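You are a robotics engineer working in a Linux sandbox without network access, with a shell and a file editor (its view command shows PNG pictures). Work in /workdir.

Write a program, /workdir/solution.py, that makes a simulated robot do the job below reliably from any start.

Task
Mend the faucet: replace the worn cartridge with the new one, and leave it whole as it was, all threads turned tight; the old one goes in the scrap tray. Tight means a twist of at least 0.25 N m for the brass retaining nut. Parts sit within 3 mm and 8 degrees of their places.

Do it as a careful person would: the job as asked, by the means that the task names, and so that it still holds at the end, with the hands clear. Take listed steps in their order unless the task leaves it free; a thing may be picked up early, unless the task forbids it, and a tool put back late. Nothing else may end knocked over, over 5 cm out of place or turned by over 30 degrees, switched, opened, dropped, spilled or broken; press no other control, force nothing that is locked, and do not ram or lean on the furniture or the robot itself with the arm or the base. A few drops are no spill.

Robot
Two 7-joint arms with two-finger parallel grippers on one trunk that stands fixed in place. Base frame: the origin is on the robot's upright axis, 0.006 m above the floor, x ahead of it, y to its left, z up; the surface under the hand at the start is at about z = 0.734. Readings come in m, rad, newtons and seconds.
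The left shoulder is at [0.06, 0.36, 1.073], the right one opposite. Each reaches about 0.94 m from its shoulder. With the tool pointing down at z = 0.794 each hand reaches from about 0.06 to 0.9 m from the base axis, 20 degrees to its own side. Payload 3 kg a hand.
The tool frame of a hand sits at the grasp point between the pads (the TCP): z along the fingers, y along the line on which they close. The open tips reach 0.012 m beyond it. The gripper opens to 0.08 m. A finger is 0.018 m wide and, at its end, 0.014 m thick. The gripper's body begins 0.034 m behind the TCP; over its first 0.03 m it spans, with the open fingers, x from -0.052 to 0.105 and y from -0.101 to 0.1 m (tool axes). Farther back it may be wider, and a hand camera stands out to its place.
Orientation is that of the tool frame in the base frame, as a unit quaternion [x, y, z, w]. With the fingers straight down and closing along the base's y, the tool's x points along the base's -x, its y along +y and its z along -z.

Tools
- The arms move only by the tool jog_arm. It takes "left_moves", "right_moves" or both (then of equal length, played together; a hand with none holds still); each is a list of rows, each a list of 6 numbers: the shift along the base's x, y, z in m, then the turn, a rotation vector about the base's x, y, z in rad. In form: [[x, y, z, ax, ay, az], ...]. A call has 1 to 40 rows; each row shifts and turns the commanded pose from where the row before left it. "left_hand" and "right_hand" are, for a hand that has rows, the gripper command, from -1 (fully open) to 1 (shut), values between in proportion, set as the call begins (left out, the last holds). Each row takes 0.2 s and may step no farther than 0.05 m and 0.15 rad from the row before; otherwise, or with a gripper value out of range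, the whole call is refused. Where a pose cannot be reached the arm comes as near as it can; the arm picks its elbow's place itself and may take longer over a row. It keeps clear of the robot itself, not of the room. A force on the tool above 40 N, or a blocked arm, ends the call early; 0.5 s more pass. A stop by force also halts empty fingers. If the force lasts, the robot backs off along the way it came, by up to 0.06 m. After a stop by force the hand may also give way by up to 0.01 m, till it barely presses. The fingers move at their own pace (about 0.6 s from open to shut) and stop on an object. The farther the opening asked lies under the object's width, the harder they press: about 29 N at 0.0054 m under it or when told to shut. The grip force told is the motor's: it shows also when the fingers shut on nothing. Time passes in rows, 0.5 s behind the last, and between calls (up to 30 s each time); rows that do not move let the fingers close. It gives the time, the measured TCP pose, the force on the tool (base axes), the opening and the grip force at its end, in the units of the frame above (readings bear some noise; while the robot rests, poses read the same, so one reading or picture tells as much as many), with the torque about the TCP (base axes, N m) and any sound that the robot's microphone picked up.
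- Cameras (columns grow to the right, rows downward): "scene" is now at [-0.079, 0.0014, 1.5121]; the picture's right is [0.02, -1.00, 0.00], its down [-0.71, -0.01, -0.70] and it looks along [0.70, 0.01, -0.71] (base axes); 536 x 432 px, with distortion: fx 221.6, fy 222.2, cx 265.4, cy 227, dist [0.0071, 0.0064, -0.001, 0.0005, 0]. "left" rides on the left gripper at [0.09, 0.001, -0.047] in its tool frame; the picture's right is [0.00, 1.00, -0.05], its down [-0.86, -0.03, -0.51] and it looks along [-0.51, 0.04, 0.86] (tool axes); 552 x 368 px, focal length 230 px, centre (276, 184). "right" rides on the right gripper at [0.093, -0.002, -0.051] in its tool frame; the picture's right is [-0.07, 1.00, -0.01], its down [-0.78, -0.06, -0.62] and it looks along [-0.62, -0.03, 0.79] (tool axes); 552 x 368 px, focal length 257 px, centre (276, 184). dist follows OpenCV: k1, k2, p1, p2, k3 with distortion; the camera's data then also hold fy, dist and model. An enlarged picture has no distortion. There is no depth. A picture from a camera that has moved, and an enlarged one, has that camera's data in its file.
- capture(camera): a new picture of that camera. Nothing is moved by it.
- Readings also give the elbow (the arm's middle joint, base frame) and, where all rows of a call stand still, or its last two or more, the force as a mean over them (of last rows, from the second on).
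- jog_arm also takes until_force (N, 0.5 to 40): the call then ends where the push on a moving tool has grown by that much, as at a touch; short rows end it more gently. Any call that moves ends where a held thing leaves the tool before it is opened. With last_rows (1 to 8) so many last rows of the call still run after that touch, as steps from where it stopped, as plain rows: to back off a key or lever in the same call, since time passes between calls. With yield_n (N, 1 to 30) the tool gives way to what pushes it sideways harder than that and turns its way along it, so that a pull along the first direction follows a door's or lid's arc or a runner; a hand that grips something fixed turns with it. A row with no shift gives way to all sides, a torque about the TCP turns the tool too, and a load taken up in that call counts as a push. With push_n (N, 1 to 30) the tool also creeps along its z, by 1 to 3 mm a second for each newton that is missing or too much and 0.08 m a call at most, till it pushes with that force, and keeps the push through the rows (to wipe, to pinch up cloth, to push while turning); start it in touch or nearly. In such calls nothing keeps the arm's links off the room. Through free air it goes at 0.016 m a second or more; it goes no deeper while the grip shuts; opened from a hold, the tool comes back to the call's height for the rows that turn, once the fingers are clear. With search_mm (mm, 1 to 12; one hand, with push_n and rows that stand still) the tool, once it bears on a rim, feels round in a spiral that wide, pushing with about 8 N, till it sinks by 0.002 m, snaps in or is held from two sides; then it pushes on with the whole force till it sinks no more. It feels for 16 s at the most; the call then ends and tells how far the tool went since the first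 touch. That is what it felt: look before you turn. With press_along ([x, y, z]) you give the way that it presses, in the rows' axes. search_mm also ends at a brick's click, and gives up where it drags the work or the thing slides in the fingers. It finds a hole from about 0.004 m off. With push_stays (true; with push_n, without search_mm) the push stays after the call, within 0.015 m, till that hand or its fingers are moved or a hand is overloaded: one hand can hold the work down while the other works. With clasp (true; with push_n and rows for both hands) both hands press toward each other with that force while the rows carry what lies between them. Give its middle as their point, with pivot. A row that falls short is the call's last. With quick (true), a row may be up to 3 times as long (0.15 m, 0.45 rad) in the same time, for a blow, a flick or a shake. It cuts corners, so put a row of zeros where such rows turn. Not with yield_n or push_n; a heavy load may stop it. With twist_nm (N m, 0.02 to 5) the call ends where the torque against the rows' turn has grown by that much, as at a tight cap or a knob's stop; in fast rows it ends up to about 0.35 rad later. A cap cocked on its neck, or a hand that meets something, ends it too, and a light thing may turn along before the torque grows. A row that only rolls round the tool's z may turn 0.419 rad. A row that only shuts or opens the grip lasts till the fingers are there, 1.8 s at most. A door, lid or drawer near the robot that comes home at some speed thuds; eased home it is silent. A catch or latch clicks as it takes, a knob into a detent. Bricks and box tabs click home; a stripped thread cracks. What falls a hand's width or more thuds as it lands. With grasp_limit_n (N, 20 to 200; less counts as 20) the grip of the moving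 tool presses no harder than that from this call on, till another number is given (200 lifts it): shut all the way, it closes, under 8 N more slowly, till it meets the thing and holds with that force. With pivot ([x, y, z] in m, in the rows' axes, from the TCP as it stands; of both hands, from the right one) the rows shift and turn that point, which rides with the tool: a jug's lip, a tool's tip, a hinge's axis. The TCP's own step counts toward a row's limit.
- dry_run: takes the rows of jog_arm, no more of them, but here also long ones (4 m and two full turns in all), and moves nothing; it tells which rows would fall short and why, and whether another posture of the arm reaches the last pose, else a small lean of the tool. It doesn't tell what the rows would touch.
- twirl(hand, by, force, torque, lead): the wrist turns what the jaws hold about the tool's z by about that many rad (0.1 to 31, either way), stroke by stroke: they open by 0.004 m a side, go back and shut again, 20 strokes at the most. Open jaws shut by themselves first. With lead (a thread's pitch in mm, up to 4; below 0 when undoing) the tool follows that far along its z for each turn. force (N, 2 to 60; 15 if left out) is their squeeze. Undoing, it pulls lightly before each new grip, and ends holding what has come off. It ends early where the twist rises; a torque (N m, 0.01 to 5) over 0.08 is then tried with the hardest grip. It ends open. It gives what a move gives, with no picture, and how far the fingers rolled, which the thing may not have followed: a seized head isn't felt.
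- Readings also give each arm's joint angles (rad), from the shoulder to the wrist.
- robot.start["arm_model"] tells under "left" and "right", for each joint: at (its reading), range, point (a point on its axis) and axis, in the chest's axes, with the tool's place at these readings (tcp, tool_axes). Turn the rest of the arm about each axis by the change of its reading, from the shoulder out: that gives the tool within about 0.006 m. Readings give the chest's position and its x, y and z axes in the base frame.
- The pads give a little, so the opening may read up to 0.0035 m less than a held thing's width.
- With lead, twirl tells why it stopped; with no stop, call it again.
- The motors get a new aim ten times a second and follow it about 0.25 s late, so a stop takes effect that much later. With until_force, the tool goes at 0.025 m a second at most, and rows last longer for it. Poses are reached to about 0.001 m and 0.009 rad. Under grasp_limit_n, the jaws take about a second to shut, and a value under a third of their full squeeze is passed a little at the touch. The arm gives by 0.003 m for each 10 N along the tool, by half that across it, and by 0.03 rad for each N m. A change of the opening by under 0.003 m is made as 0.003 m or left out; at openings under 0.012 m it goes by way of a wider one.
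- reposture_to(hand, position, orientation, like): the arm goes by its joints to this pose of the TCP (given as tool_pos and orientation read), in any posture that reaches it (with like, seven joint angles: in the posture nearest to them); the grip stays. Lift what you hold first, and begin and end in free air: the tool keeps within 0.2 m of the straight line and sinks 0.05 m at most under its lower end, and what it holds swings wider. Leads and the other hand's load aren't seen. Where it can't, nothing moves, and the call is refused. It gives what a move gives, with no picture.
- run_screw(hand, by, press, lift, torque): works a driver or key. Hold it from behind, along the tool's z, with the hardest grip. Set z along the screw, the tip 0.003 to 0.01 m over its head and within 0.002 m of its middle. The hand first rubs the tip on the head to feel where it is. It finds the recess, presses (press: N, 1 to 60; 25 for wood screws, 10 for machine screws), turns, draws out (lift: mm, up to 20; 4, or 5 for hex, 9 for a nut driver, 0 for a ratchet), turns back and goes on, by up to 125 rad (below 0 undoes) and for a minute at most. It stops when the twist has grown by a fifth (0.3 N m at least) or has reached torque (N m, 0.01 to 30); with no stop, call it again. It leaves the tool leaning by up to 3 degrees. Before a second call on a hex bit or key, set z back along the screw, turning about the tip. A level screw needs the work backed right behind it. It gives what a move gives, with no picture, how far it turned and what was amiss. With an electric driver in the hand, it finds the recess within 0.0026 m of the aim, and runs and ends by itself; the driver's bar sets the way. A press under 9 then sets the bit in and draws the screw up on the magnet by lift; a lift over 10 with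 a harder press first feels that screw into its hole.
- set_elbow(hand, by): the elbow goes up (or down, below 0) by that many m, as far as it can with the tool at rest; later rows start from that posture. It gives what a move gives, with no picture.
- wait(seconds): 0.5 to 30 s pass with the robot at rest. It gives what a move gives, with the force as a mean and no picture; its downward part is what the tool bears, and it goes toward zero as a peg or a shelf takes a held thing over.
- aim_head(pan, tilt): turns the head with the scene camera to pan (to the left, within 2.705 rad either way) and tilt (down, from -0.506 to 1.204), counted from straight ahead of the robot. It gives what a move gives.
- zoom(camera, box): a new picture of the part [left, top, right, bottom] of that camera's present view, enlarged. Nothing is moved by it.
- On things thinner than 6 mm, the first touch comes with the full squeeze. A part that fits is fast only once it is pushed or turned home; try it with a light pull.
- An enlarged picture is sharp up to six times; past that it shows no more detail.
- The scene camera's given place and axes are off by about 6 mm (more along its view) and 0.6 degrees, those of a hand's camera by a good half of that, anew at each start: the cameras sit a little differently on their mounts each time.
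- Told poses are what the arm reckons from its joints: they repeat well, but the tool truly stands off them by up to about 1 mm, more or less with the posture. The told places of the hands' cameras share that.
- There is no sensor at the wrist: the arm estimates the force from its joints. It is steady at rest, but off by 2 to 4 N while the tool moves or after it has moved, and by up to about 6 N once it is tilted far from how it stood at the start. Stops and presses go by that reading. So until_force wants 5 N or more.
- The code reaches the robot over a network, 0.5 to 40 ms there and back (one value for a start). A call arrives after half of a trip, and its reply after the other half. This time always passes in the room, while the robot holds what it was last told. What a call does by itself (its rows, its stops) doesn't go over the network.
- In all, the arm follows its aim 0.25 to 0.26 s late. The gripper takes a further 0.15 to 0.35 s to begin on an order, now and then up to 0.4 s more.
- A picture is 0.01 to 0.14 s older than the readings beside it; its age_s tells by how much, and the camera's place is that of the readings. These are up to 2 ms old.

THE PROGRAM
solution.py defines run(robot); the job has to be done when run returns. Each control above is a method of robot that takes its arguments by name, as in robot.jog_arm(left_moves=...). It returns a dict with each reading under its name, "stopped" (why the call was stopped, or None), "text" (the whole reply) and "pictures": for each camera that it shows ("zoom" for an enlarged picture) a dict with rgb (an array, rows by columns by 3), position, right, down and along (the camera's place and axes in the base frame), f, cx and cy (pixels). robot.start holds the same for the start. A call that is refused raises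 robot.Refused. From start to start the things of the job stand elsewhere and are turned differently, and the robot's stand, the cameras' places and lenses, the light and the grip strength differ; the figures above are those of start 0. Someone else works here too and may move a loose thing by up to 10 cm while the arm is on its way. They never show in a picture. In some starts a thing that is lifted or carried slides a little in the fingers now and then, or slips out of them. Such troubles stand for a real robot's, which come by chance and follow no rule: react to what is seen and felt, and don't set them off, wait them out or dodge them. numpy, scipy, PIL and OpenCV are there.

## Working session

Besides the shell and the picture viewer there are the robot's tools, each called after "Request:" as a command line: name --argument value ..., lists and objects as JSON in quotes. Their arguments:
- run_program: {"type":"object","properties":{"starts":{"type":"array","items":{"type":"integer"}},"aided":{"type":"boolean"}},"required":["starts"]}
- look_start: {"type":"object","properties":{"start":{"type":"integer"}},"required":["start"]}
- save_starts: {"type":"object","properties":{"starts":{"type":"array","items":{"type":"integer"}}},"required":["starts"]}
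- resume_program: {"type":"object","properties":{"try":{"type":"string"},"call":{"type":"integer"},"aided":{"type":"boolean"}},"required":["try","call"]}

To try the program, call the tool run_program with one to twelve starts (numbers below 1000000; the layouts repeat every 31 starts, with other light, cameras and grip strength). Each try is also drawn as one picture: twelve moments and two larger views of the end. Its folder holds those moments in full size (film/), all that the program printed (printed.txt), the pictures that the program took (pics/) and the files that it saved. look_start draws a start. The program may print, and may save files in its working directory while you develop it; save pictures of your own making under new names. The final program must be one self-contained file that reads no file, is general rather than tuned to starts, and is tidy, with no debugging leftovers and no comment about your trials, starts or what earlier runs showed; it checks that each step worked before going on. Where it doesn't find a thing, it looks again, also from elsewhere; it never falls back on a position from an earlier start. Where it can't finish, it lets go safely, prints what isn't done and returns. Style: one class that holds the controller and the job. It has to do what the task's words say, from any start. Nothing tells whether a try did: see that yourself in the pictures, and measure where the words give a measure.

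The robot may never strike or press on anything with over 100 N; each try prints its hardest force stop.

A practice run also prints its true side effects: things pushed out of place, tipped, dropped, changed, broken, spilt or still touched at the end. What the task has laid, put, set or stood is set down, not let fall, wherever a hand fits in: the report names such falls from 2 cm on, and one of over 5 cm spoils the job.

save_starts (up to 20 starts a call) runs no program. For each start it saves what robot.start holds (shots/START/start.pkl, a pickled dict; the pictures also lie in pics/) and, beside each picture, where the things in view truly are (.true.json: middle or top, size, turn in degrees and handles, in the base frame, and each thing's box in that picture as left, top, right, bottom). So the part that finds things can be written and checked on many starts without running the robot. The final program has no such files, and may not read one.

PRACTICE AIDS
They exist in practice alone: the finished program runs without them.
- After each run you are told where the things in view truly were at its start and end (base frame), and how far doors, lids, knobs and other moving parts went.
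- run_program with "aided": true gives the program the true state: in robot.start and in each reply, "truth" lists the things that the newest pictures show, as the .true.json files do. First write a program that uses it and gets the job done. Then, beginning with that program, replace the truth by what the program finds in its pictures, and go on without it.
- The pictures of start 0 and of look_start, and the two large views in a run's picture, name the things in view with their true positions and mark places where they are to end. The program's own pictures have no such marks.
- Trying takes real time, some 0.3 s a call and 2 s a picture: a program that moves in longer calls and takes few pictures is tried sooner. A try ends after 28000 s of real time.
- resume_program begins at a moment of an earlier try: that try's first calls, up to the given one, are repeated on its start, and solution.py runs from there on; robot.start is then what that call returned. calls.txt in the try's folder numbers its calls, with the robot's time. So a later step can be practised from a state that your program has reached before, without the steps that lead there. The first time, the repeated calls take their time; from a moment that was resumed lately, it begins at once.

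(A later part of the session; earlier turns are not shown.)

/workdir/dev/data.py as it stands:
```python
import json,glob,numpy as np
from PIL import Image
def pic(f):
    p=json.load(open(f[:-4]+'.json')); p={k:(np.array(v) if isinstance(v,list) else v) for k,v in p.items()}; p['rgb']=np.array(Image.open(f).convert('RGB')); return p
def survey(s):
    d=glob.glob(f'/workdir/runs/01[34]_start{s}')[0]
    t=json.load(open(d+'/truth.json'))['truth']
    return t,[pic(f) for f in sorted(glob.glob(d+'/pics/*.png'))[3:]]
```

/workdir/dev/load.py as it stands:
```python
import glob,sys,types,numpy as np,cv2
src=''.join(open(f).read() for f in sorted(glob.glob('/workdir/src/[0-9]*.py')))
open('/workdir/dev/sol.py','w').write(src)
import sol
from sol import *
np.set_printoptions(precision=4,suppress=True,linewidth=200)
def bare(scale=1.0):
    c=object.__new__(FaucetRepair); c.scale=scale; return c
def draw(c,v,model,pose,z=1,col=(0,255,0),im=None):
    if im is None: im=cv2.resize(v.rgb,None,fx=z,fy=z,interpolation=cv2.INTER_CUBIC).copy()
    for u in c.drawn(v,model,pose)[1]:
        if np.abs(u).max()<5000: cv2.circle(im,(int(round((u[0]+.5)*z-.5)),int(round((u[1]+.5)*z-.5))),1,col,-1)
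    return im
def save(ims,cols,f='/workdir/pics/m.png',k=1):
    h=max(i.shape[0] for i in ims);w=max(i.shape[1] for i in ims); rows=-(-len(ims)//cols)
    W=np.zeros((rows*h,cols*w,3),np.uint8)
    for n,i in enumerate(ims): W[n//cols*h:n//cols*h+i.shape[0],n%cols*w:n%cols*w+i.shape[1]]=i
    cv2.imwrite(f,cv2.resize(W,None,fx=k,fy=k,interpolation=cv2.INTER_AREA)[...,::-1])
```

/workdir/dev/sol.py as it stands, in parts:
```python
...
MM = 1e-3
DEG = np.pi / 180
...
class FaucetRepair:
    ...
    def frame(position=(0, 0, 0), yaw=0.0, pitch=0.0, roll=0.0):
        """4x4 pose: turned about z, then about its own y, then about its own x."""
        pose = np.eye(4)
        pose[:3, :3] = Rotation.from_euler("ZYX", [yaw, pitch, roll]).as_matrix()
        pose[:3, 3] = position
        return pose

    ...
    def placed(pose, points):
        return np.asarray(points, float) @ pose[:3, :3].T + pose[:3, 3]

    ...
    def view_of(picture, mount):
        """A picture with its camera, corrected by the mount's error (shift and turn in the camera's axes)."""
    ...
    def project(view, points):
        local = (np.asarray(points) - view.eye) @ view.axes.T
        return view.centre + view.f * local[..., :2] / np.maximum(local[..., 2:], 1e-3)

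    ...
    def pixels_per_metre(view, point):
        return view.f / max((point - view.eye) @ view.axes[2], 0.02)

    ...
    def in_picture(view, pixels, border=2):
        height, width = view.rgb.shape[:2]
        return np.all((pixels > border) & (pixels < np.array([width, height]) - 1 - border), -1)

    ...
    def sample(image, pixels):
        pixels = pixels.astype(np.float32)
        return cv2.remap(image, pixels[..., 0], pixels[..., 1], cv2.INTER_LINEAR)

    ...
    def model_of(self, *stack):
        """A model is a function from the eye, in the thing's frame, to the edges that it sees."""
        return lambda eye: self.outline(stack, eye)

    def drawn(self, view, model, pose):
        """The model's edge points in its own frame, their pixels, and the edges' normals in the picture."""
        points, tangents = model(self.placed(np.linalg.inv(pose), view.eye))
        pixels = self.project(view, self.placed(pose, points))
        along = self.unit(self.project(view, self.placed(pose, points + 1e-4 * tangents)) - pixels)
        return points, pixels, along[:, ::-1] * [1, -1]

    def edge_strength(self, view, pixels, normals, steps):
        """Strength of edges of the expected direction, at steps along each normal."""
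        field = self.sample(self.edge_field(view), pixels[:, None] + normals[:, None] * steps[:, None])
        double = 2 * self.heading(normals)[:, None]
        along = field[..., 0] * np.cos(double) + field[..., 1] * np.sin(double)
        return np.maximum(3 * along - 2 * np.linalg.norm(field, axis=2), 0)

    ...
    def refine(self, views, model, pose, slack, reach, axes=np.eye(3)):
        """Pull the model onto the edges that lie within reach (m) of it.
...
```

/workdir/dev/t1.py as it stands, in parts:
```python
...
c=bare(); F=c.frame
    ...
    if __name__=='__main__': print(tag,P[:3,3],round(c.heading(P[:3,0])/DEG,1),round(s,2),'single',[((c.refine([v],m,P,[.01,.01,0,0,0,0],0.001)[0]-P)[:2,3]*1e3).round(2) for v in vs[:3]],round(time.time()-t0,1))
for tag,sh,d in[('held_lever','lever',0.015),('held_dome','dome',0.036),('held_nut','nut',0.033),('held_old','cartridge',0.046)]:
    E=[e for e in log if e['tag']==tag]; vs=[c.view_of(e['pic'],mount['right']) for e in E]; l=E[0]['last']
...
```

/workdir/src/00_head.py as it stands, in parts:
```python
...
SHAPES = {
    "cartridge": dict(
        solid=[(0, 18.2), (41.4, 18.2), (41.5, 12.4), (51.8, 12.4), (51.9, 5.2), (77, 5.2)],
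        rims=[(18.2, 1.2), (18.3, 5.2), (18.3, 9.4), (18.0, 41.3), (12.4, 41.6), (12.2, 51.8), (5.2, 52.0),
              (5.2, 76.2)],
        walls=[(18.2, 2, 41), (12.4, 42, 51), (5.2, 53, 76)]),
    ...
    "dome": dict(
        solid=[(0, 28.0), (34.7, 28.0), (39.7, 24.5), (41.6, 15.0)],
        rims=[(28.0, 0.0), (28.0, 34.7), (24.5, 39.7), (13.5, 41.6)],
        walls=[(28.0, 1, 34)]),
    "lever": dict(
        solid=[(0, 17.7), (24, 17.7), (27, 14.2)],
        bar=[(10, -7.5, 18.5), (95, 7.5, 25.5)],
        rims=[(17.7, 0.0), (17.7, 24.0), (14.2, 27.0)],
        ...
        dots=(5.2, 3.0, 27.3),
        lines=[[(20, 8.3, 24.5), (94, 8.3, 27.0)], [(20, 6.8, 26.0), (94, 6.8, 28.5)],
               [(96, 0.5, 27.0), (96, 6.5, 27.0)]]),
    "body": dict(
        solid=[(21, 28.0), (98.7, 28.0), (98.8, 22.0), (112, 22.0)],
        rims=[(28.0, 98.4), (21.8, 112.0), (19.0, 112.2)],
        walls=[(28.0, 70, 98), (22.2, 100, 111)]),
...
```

```bash
cd /workdir
cd dev && python - <<'E'
from load import *
from data import survey
ims=[]
for s in (1,11,4,9):
    t,p=survey(s); ims+=[p[1]['rgb'],p[4]['rgb'],p[5]['rgb']]
save(ims,3)
for s in range(16):
    t,p=survey(s); t={e['name']:e for e in (t.values() if isinstance(t,dict) else t) if 'centre' in e}
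    print(s,[(k[:8],t[k]['size'],t[k]['yaw']) for k in('kitchen faucet','scrap tray','white parts tray','faucet leaflet','new cartridge') if k in t],[k for k in t if k[:5] not in('kitch','scrap','white','fauce','new c','dome ','red b','worn ','brass')])
E
```

```text
0 [('kitchen ', [0.251, 0.181, 0.119], -92.0), ('scrap tr', [0.146, 0.103, 0.035], -80.0), ('new cart', [0.037, 0.037, 0.077], -162.0)] []
1 [('kitchen ', [0.233, 0.168, 0.11], 69.0), ('white pa', [0.119, 0.093, 0.018], 88.0), ('faucet l', [0.42, 0.193, 0.265], 73.0), ('new cart', [0.034, 0.034, 0.072], -90.0)] []
2 [('kitchen ', [0.25, 0.18, 0.118], -96.0), ('white pa', [0.114, 0.098, 0.018], -128.0), ('new cart', [0.036, 0.036, 0.077], 48.0)] []
3 [('kitchen ', [0.225, 0.162, 0.107], -125.0), ('scrap tr', [0.15, 0.111, 0.035], -107.0), ('white pa', [0.117, 0.094, 0.017], -107.0), ('new cart', [0.033, 0.033, 0.069], -49.0)] []
4 [('kitchen ', [0.24, 0.173, 0.114], -104.0), ('scrap tr', [0.149, 0.113, 0.036], -56.0), ('white pa', [0.118, 0.097, 0.018], -66.0), ('new cart', [0.035, 0.035, 0.074], -55.0)] []
5 [('kitchen ', [0.233, 0.167, 0.11], 119.0), ('white pa', [0.111, 0.098, 0.017], 123.0), ('faucet l', [0.42, 0.193, 0.265], 85.0), ('new cart', [0.034, 0.034, 0.071], 129.0)] []
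6 [('kitchen ', [0.25, 0.18, 0.118], -83.0), ('scrap tr', [0.138, 0.119, 0.036], -80.0), ('white pa', [0.119, 0.097, 0.017], -95.0), ('new cart', [0.037, 0.037, 0.077], -3.0)] []
7 [('kitchen ', [0.234, 0.169, 0.111], 95.0), ('white pa', [0.118, 0.098, 0.018], 74.0), ('faucet l', [0.42, 0.193, 0.265], 96.0), ('new cart', [0.034, 0.034, 0.072], 115.0)] []
8 [('kitchen ', [0.243, 0.175, 0.115], -100.0), ('scrap tr', [0.148, 0.113, 0.033], -84.0), ('white pa', [0.115, 0.095, 0.017], -88.0), ('faucet l', [0.42, 0.193, 0.265], -90.0), ('new cart', [0.036, 0.036, 0.075], -45.0)] []
9 [('kitchen ', [0.246, 0.177, 0.116], -147.0), ('scrap tr', [0.132, 0.117, 0.038], -114.0), ('white pa', [0.118, 0.096, 0.018], -68.0), ('new cart', [0.036, 0.036, 0.076], 151.0)] []
10 [('kitchen ', [0.247, 0.178, 0.117], 81.0), ('white pa', [0.113, 0.093, 0.017], 80.0), ('faucet l', [0.42, 0.193, 0.265], 88.0), ('new cart', [0.036, 0.036, 0.076], 164.0)] []
11 [('kitchen ', [0.242, 0.174, 0.114], 95.0), ('scrap tr', [0.139, 0.114, 0.035], 113.0), ('faucet l', [0.42, 0.193, 0.265], 96.0), ('new cart', [0.035, 0.035, 0.074], 26.0)] []
12 [('kitchen ', [0.243, 0.175, 0.115], 57.0), ('scrap tr', [0.137, 0.114, 0.036], 92.0), ('faucet l', [0.42, 0.193, 0.265], 70.0), ('new cart', [0.035, 0.035, 0.075], -17.0)] []
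13 [('kitchen ', [0.251, 0.181, 0.119], 111.0), ('white pa', [0.119, 0.095, 0.017], 101.0), ('faucet l', [0.42, 0.193, 0.265], 80.0), ('new cart', [0.037, 0.037, 0.077], 4.0)] []
14 [('kitchen ', [0.243, 0.175, 0.115], -59.0), ('scrap tr', [0.137, 0.118, 0.034], -75.0), ('white pa', [0.113, 0.096, 0.018], -98.0), ('new cart', [0.036, 0.036, 0.075], 27.0)] []
15 [('kitchen ', [0.238, 0.171, 0.112], 120.0), ('scrap tr', [0.149, 0.114, 0.036], 89.0), ('faucet l', [0.42, 0.193, 0.265], 97.0), ('new cart', [0.035, 0.035, 0.073], 3.0)] []
```

View /workdir/pics/m.png

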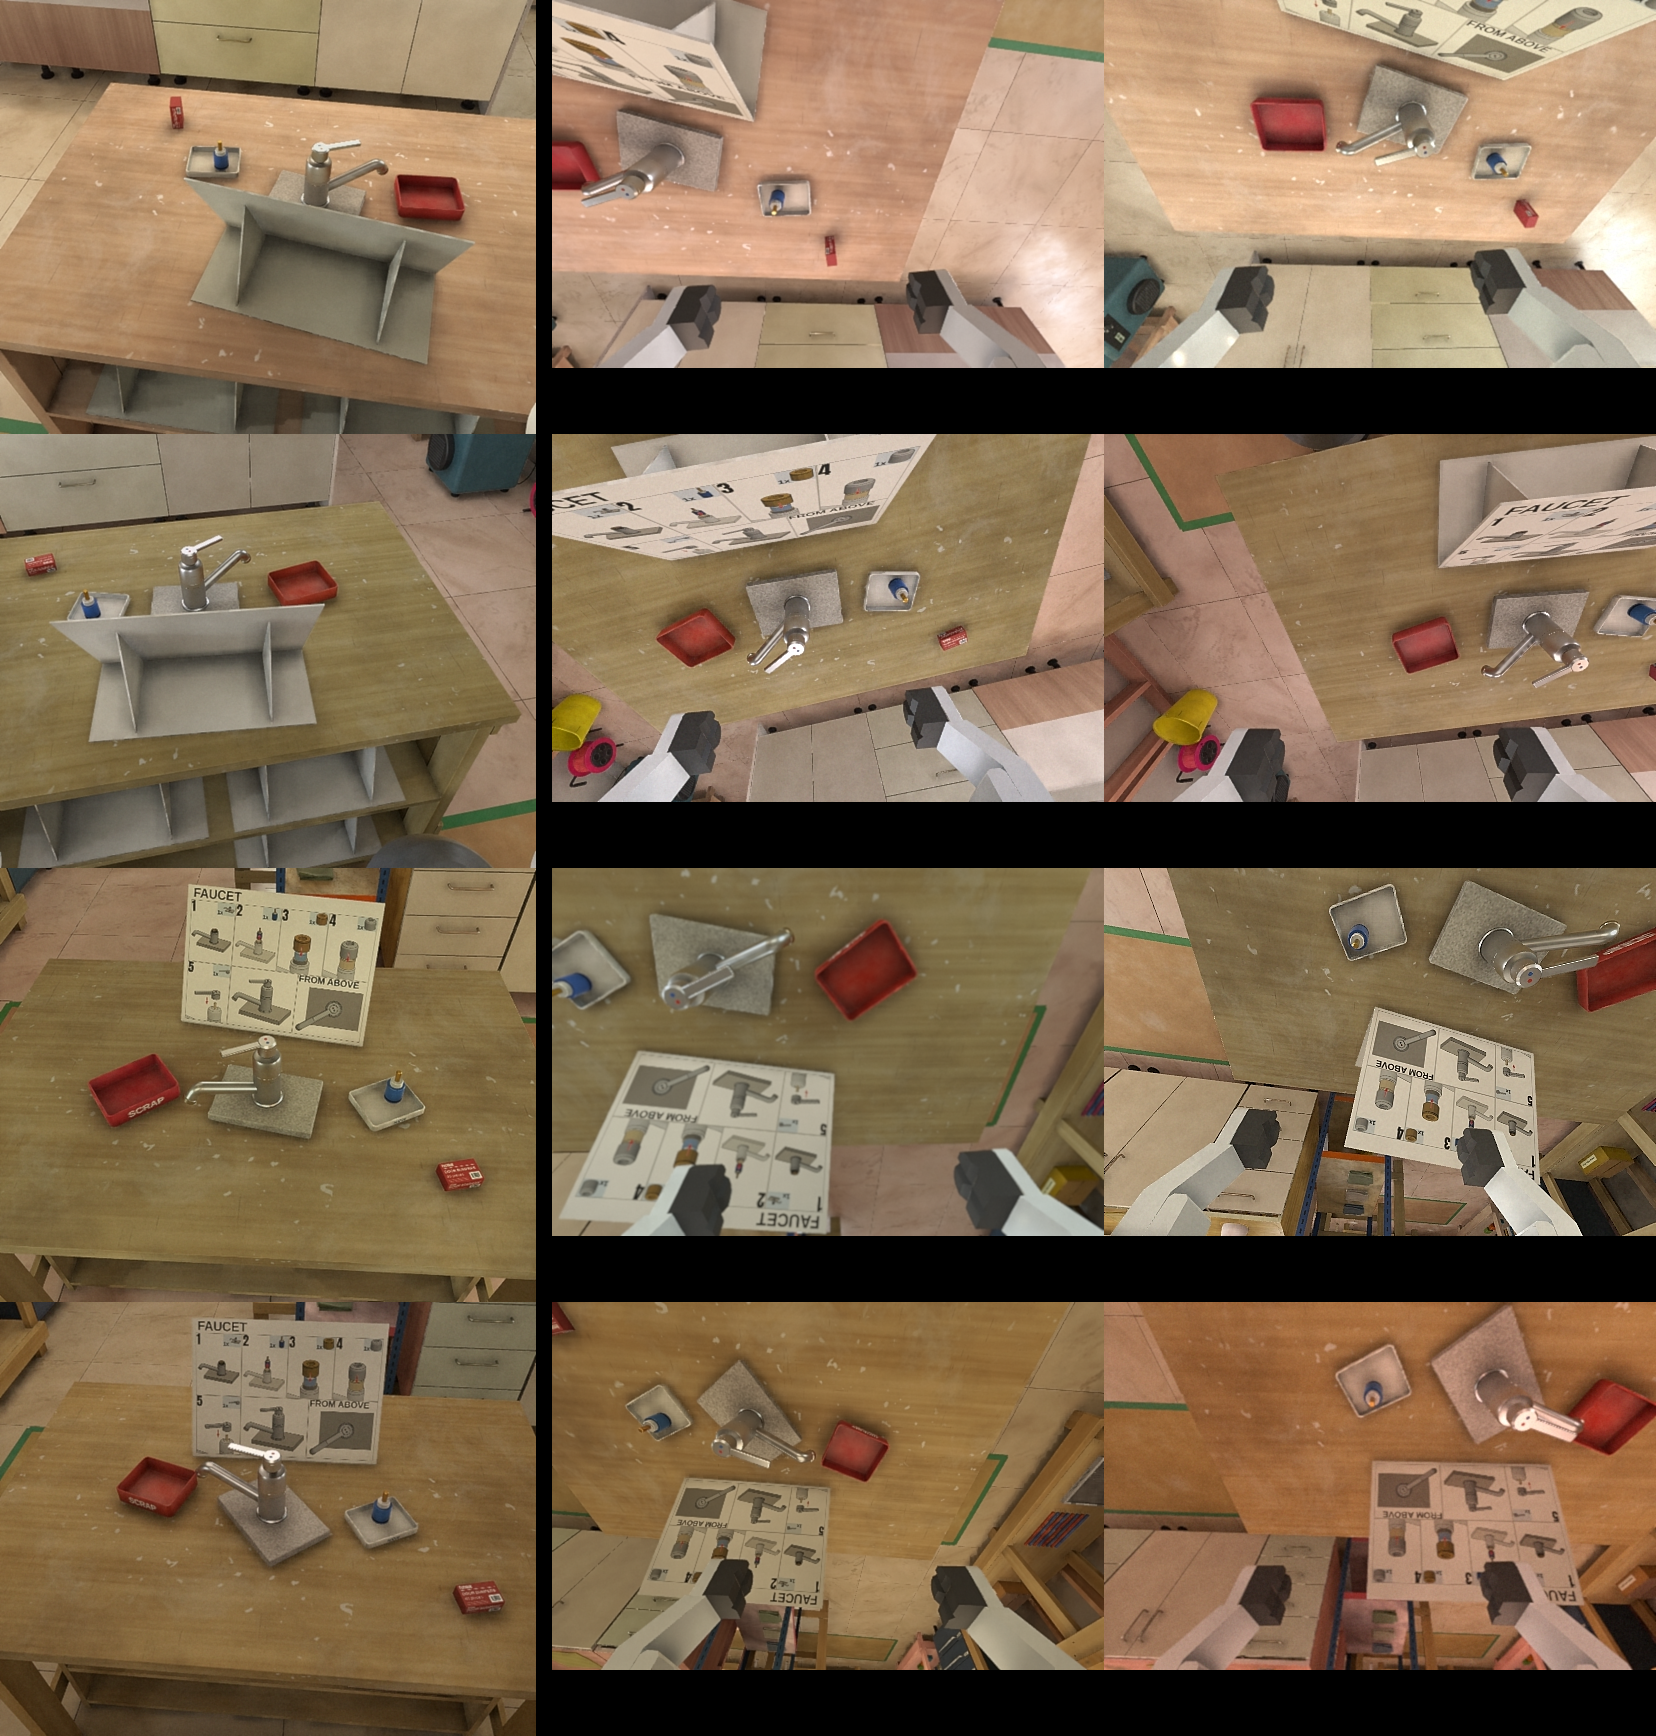

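```bash
cd /workdir/dev && python - <<'E'
s=open('../src/00_head.py').read()
s=s.replace("""        solid=[(0, 28.0), (34.7, 28.0), (39.7, 24.5), (41.6, 15.0)],
        rims=[(28.0, 0.0), (28.0, 34.7), (24.5, 39.7), (13.5, 41.6)],""","""        solid=[(0, 27.8), (34.7, 27.8), (39.7, 24.5), (41.6, 15.0)],
        rims=[(27.8, 0.0), (25.0, 39.5), (13.3, 42.0)],""").replace("walls=[(28.0, 1, 34)]","walls=[(27.8, 1, 33)]")
s=s.replace("""        lines=[[(20, 8.3, 24.5), (94, 8.3, 27.0)], [(20, 6.8, 26.0), (94, 6.8, 28.5)],
               [(96, 0.5, 27.0), (96, 6.5, 27.0)]]),""","""        lines=[[(20, 8.0, 22.5), (84, 8.0, 25.0)],
               [(87, 0.5, 26.0), (87, 5.5, 26.0)]]),""").replace("bar=[(10, -7.5, 18.5), (95, 7.5, 25.5)]","bar=[(10, -7.0, 18.5), (85, 7.0, 23.5)]")
s=s.replace("rims=[(28.0, 98.4), (21.8, 112.0), (19.0, 112.2)]","rims=[(27.3, 99.0), (22.0, 99.4), (21.5, 112.2), (18.6, 111.0)]").replace("(98.7, 28.0), (98.8, 22.0), (112, 22.0)","(98, 27.8), (98.8, 21.8), (110, 21.8)")
open('../src/00_head.py','w').write(s)
E
cat > t3.py <<'E'
from t1 import *
np.set_printoptions(legacy='1.25')
for sh in SHAPES.values():
    for k in('rims','walls'): sh[k]=[list(x) for x in sh[k]]
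    if 'lines' in sh: sh['lines']=[[list(p) for p in l] for l in sh['lines']]; sh['dots']=list(sh['dots'])
par=[]
for n,sh in SHAPES.items():
    for r in sh['rims']: par+=[(n,[(r,0)]),(n,[(r,1)])]
    for w in sh['walls']: par+=[(n,[(w,0)])]
L=SHAPES['lever']; l=L['lines']
par+=[('lever',[(L['dots'],i)]) for i in range(3)]+[('lever',[(l[0][a],b)]) for a in(0,1) for b in(1,2)]+[('lever',[(l[1][0],b),(l[1][1],b)]) for b in(0,2)]
x0=np.array([p[1][0][0][p[1][0][1]] for p in par],float)
for it in range(10):
    J=[];E=[];npz=len(par); N=npz+6*len(sets)
    for si,S in enumerate(sets):
        tag,st,vs,P,sl,ax=S; m=c.model_of(*st)
        P,sc=c.refine(vs,m,P,sl,0.001,ax); S[3]=P
        if it==9: print(tag,P[:3,3],round(sc,2),[((c.refine([v],m,P,[.01,.01,0,0,0,0],0.001)[0]-P)[:2,3]*1e3).round(2) for v in vs[:3]])
        for v in vs:
            pts,px,nr=c.drawn(v,m,P); dens=c.pixels_per_metre(v,P[:3,3])
            span=max(2,dens*(0.001 if it<4 else 0.0004)); steps=np.linspace(-1.5*span,1.5*span,41); s=c.edge_strength(v,px,nr,steps)
            best=steps[np.argmax(s*np.exp(-.5*(steps/span)**2),1)]; ar=(s*np.exp(-.25*(steps-best[:,None])**2))**2
            off=(ar*steps).sum(1)/(ar.sum(1)+1e-9); w=np.sqrt(ar.max(1)**.5/(1+(2*off/span)**2))/span*2
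            j=np.zeros((len(px),N))
            for i,(n,refs) in enumerate(par):
                if n not in [a for a,_ in st]: continue
                for o,k in refs: o[k]+=1e-4
                p2=c.drawn(v,m,P)[1]
                for o,k in refs: o[k]-=1e-4
                if len(p2)==len(px): j[:,i]=((p2-px)*nr).sum(1)/1e-4
            arms=pts@P[:3,:3].T
            for k in range(6):
                if sl[k]: d=ax[:,k] if k<3 else np.cross(ax[:,k-3],arms); j[:,npz+6*si+k]=((c.project(v,arms+P[:3,3]+1e-5*d)-px)*nr).sum(1)/1e-5*sl[k]
            J.append(j*w[:,None]); E.append(off*w)
    x=np.array([p[1][0][0][p[1][0][1]] for p in par],float)
    J.append(np.eye(N)*2); E.append(np.r_[(x0-x)*2,np.zeros(N-npz)])
    d=np.linalg.lstsq(np.vstack(J),np.concatenate(E),rcond=None)[0]
    for (n,refs),dd in zip(par,d):
        for o,k in refs: o[k]+=float(np.clip(dd,-.5,.5))
for n,sh in SHAPES.items(): print(n,{k:np.round(sh[k],1).tolist() for k in('rims','walls','lines','dots') if k in sh})
save([draw(c,vs[{'held_lever':0}.get(tag,1)],c.model_of(*st),P) for tag,st,vs,P,_,_ in sets if tag!='old'],4,k=0.85)
E
time python t3.py
```

```text
on_dome [ 0.6475 -0.0142  0.7333] 0.65 [array([-0.12,  0.04]), array([0.12, 0.03]), array([ 0.03, -0.  ])]
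on_nut [ 0.6475 -0.0142  0.7329] 0.71 [array([0.01, 0.06]), array([0.14, 0.07]), array([-0.13, -0.13])]
on_old [ 0.6477 -0.0143  0.7337] 0.62 [array([-0.05, -0.07]), array([-0.06, -0.03]), array([0.1 , 0.08])]
dome [ 0.4503 -0.0696  0.7329] 0.81 [array([ 0.07, -0.05]), array([-0.2 , -0.08]), array([0.04, 0.09])]
nut [0.4408 0.0402 0.7339] 0.83 [array([0., 0.]), array([-0.15, -0.21]), array([0.02, 0.18])]
old [0.4198 0.1497 0.7333] 0.53 [array([-0.41,  0.25]), array([ 0.14, -0.07]), array([0.07, 0.12])]
new [ 0.6921 -0.2264  0.737 ] 0.72 [array([ 0.03, -0.02]), array([-0.16, -0.06]), array([0.06, 0.06])]
lever [ 0.4734 -0.1912  0.7374] 0.68 [array([-0.19, -0.01]), array([-0.01, -0.02]), array([0.18, 0.09])]
cal [ 0.6474 -0.0141  0.8808] 0.56 [array([0.25, 0.22]), array([-0.21,  0.29]), array([ 0.23, -0.18])]
held_lever [ 0.6465 -0.015   0.948 ] 0.52 [array([0.03, 0.02]), array([-0.01, -0.02])]
held_dome [ 0.6472 -0.0142  0.9271] 0.68 [array([0.21, 0.16]), array([-0.04, -0.03])]
held_nut [ 0.6487 -0.0147  0.9293] 0.66 [array([ 0.03, -0.13]), array([-0.01,  0.03])]
held_old [ 0.647  -0.0134  0.9165] 0.54 [array([ 0.08, -0.07]), array([-0.02,  0.02])]
cartridge {'rims': [[17.8, 0.5], [18.5, 5.2], [18.4, 9.2], [17.6, 42.1], [12.7, 42.0], [12.6, 51.3], [5.0, 52.2], [5.2, 76.2]], 'walls': [[18.3, 2.0, 41.0], [12.7, 42.0, 51.0], [5.0, 53.0, 76.0]]}
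nut {'rims': [[25.0, -0.2], [24.9, 32.6], [13.0, 33.3]], 'walls': [[24.9, 1.0, 33.0]]}
dome {'rims': [[27.7, 0.4], [25.1, 40.1], [13.1, 43.2]], 'walls': [[27.7, 1.0, 33.0]]}
lever {'rims': [[17.8, 0.4], [17.8, 23.8], [14.6, 27.1]], 'walls': [[17.8, 1.0, 23.0]], 'lines': [[[20.0, 7.7, 23.5], [84.0, 7.5, 24.4]], [[86.9, 0.5, 25.5], [86.9, 5.5, 25.5]]], 'dots': [5.2, 3.0, 27.0]}
body {'rims': [[27.3, 99.1], [22.0, 99.4], [21.4, 112.3], [18.6, 110.7]], 'walls': [[27.5, 70.0, 98.0], [22.0, 100.0, 111.0]]}
real	0m17.361s
user	0m18.117s
sys	0m0.635s
```

View /workdir/pics/m.png

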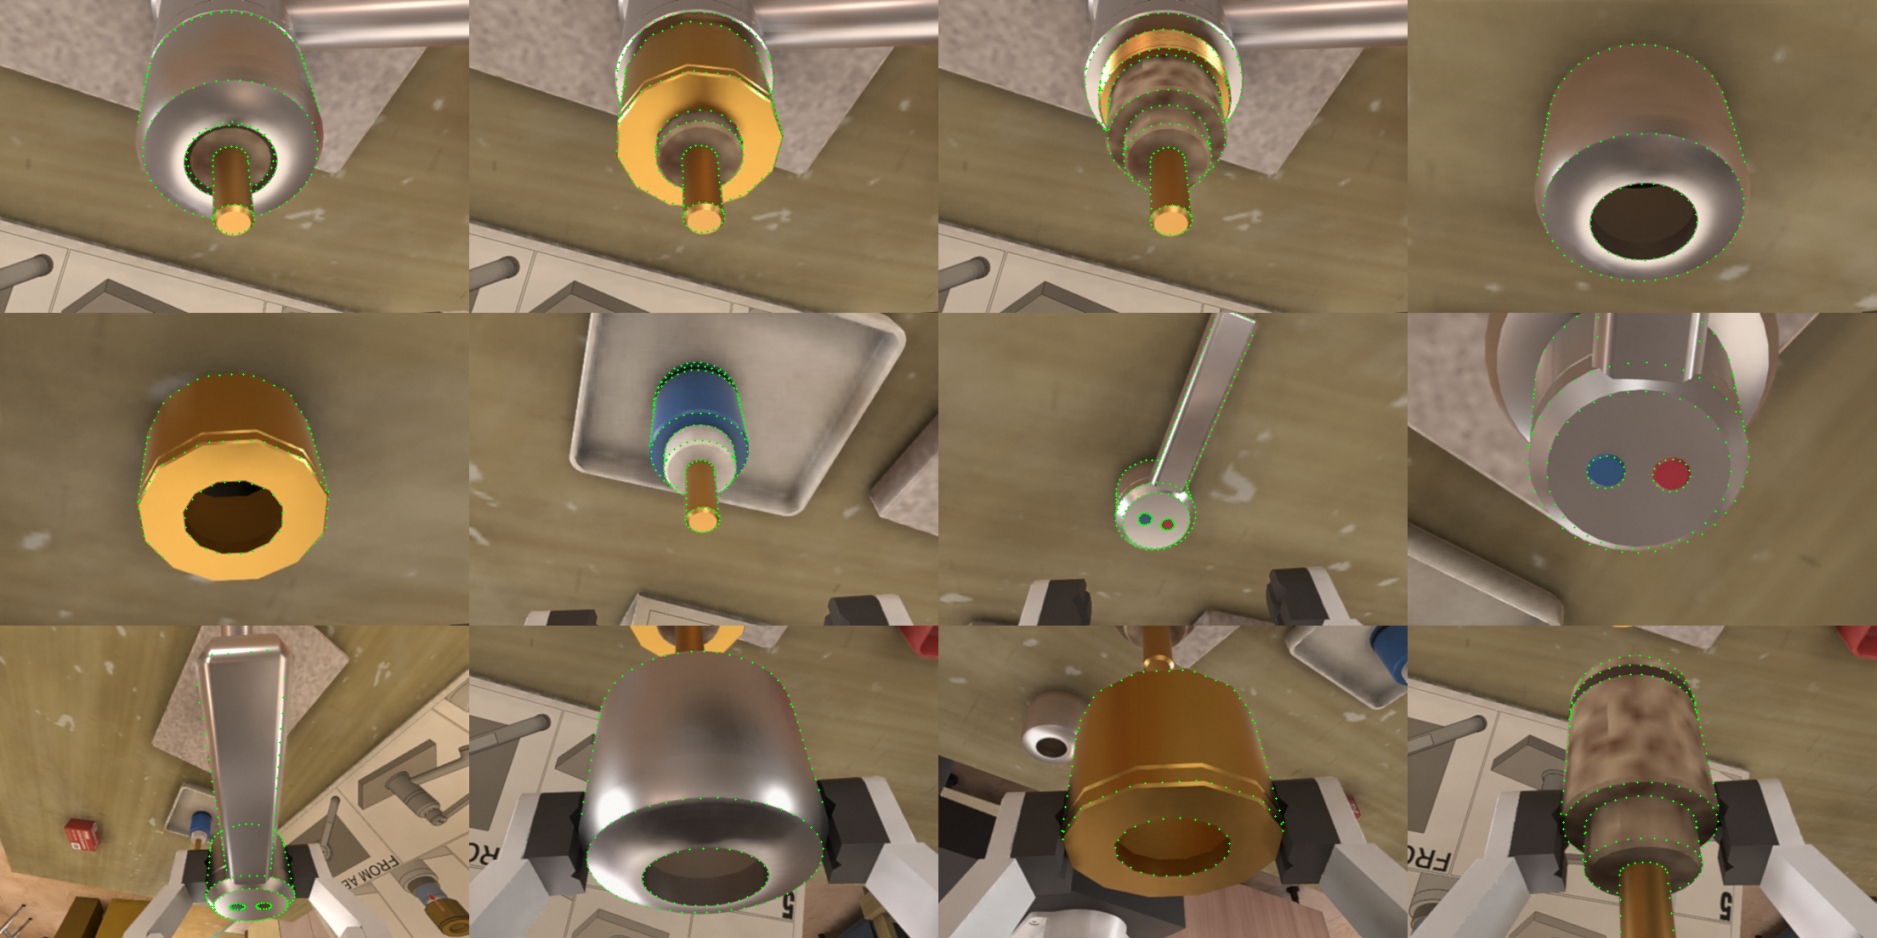

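```bash
cd /workdir/dev && cat >> data.py <<'E'
def truth(s):
    t,p=survey(s); t={e['name']:e for e in (t.values() if isinstance(t,dict) else t) if 'centre' in e}
    for f in glob.glob(f'/workdir/shots/{s}/pics/*.true.json'):
        j=json.load(open(f))
        for e in (j if isinstance(j,list) else j.get('things',[])):
            if 'centre' in e: t.setdefault(e['name'],e)
    return t
E
python - <<'E'
from load import *
from data import *
c=bare(); ims=[]
for s in (4,3,12,1):
    _,p=survey(s); t=truth(s); f=t['kitchen faucet']; sc=f['size'][0]/0.251; T=f['foot_top_z'][0]; ax=t['dome cover']['centre'][:2]
    P=c.frame([*ax,T],(f['yaw']+215)*DEG)
    X,Z=np.meshgrid((np.arange(900)/3-80),200-np.arange(600)/3)
    pts=c.placed(P,np.dstack([X,0*X,Z])*sc*MM)
    v=max((c.view_of(q,np.zeros(6)) for q in p[2:4]),key=lambda v:c.in_picture(v,c.project(v,pts)).sum())
    im=c.sample(v.rgb,c.project(v,pts)); im[::60,::3]=(0,255,0); im[::3,::60]=(0,255,0); ims.append(im); print(list(t))
save(ims,2,k=0.8)
E
```

```text
['kitchen faucet', 'new cartridge', 'dome cover', 'faucet lever', 'white parts tray', 'scrap tray', 'red bumper box', 'worn cartridge']
['kitchen faucet', 'new cartridge', 'dome cover', 'faucet lever', 'scrap tray', 'white parts tray', 'red bumper box', 'worn cartridge']
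['kitchen faucet', 'new cartridge', 'dome cover', 'faucet lever', 'faucet leaflet', 'scrap tray', 'worn cartridge']
['kitchen faucet', 'new cartridge', 'dome cover', 'faucet lever', 'faucet leaflet', 'white parts tray', 'worn cartridge']
```

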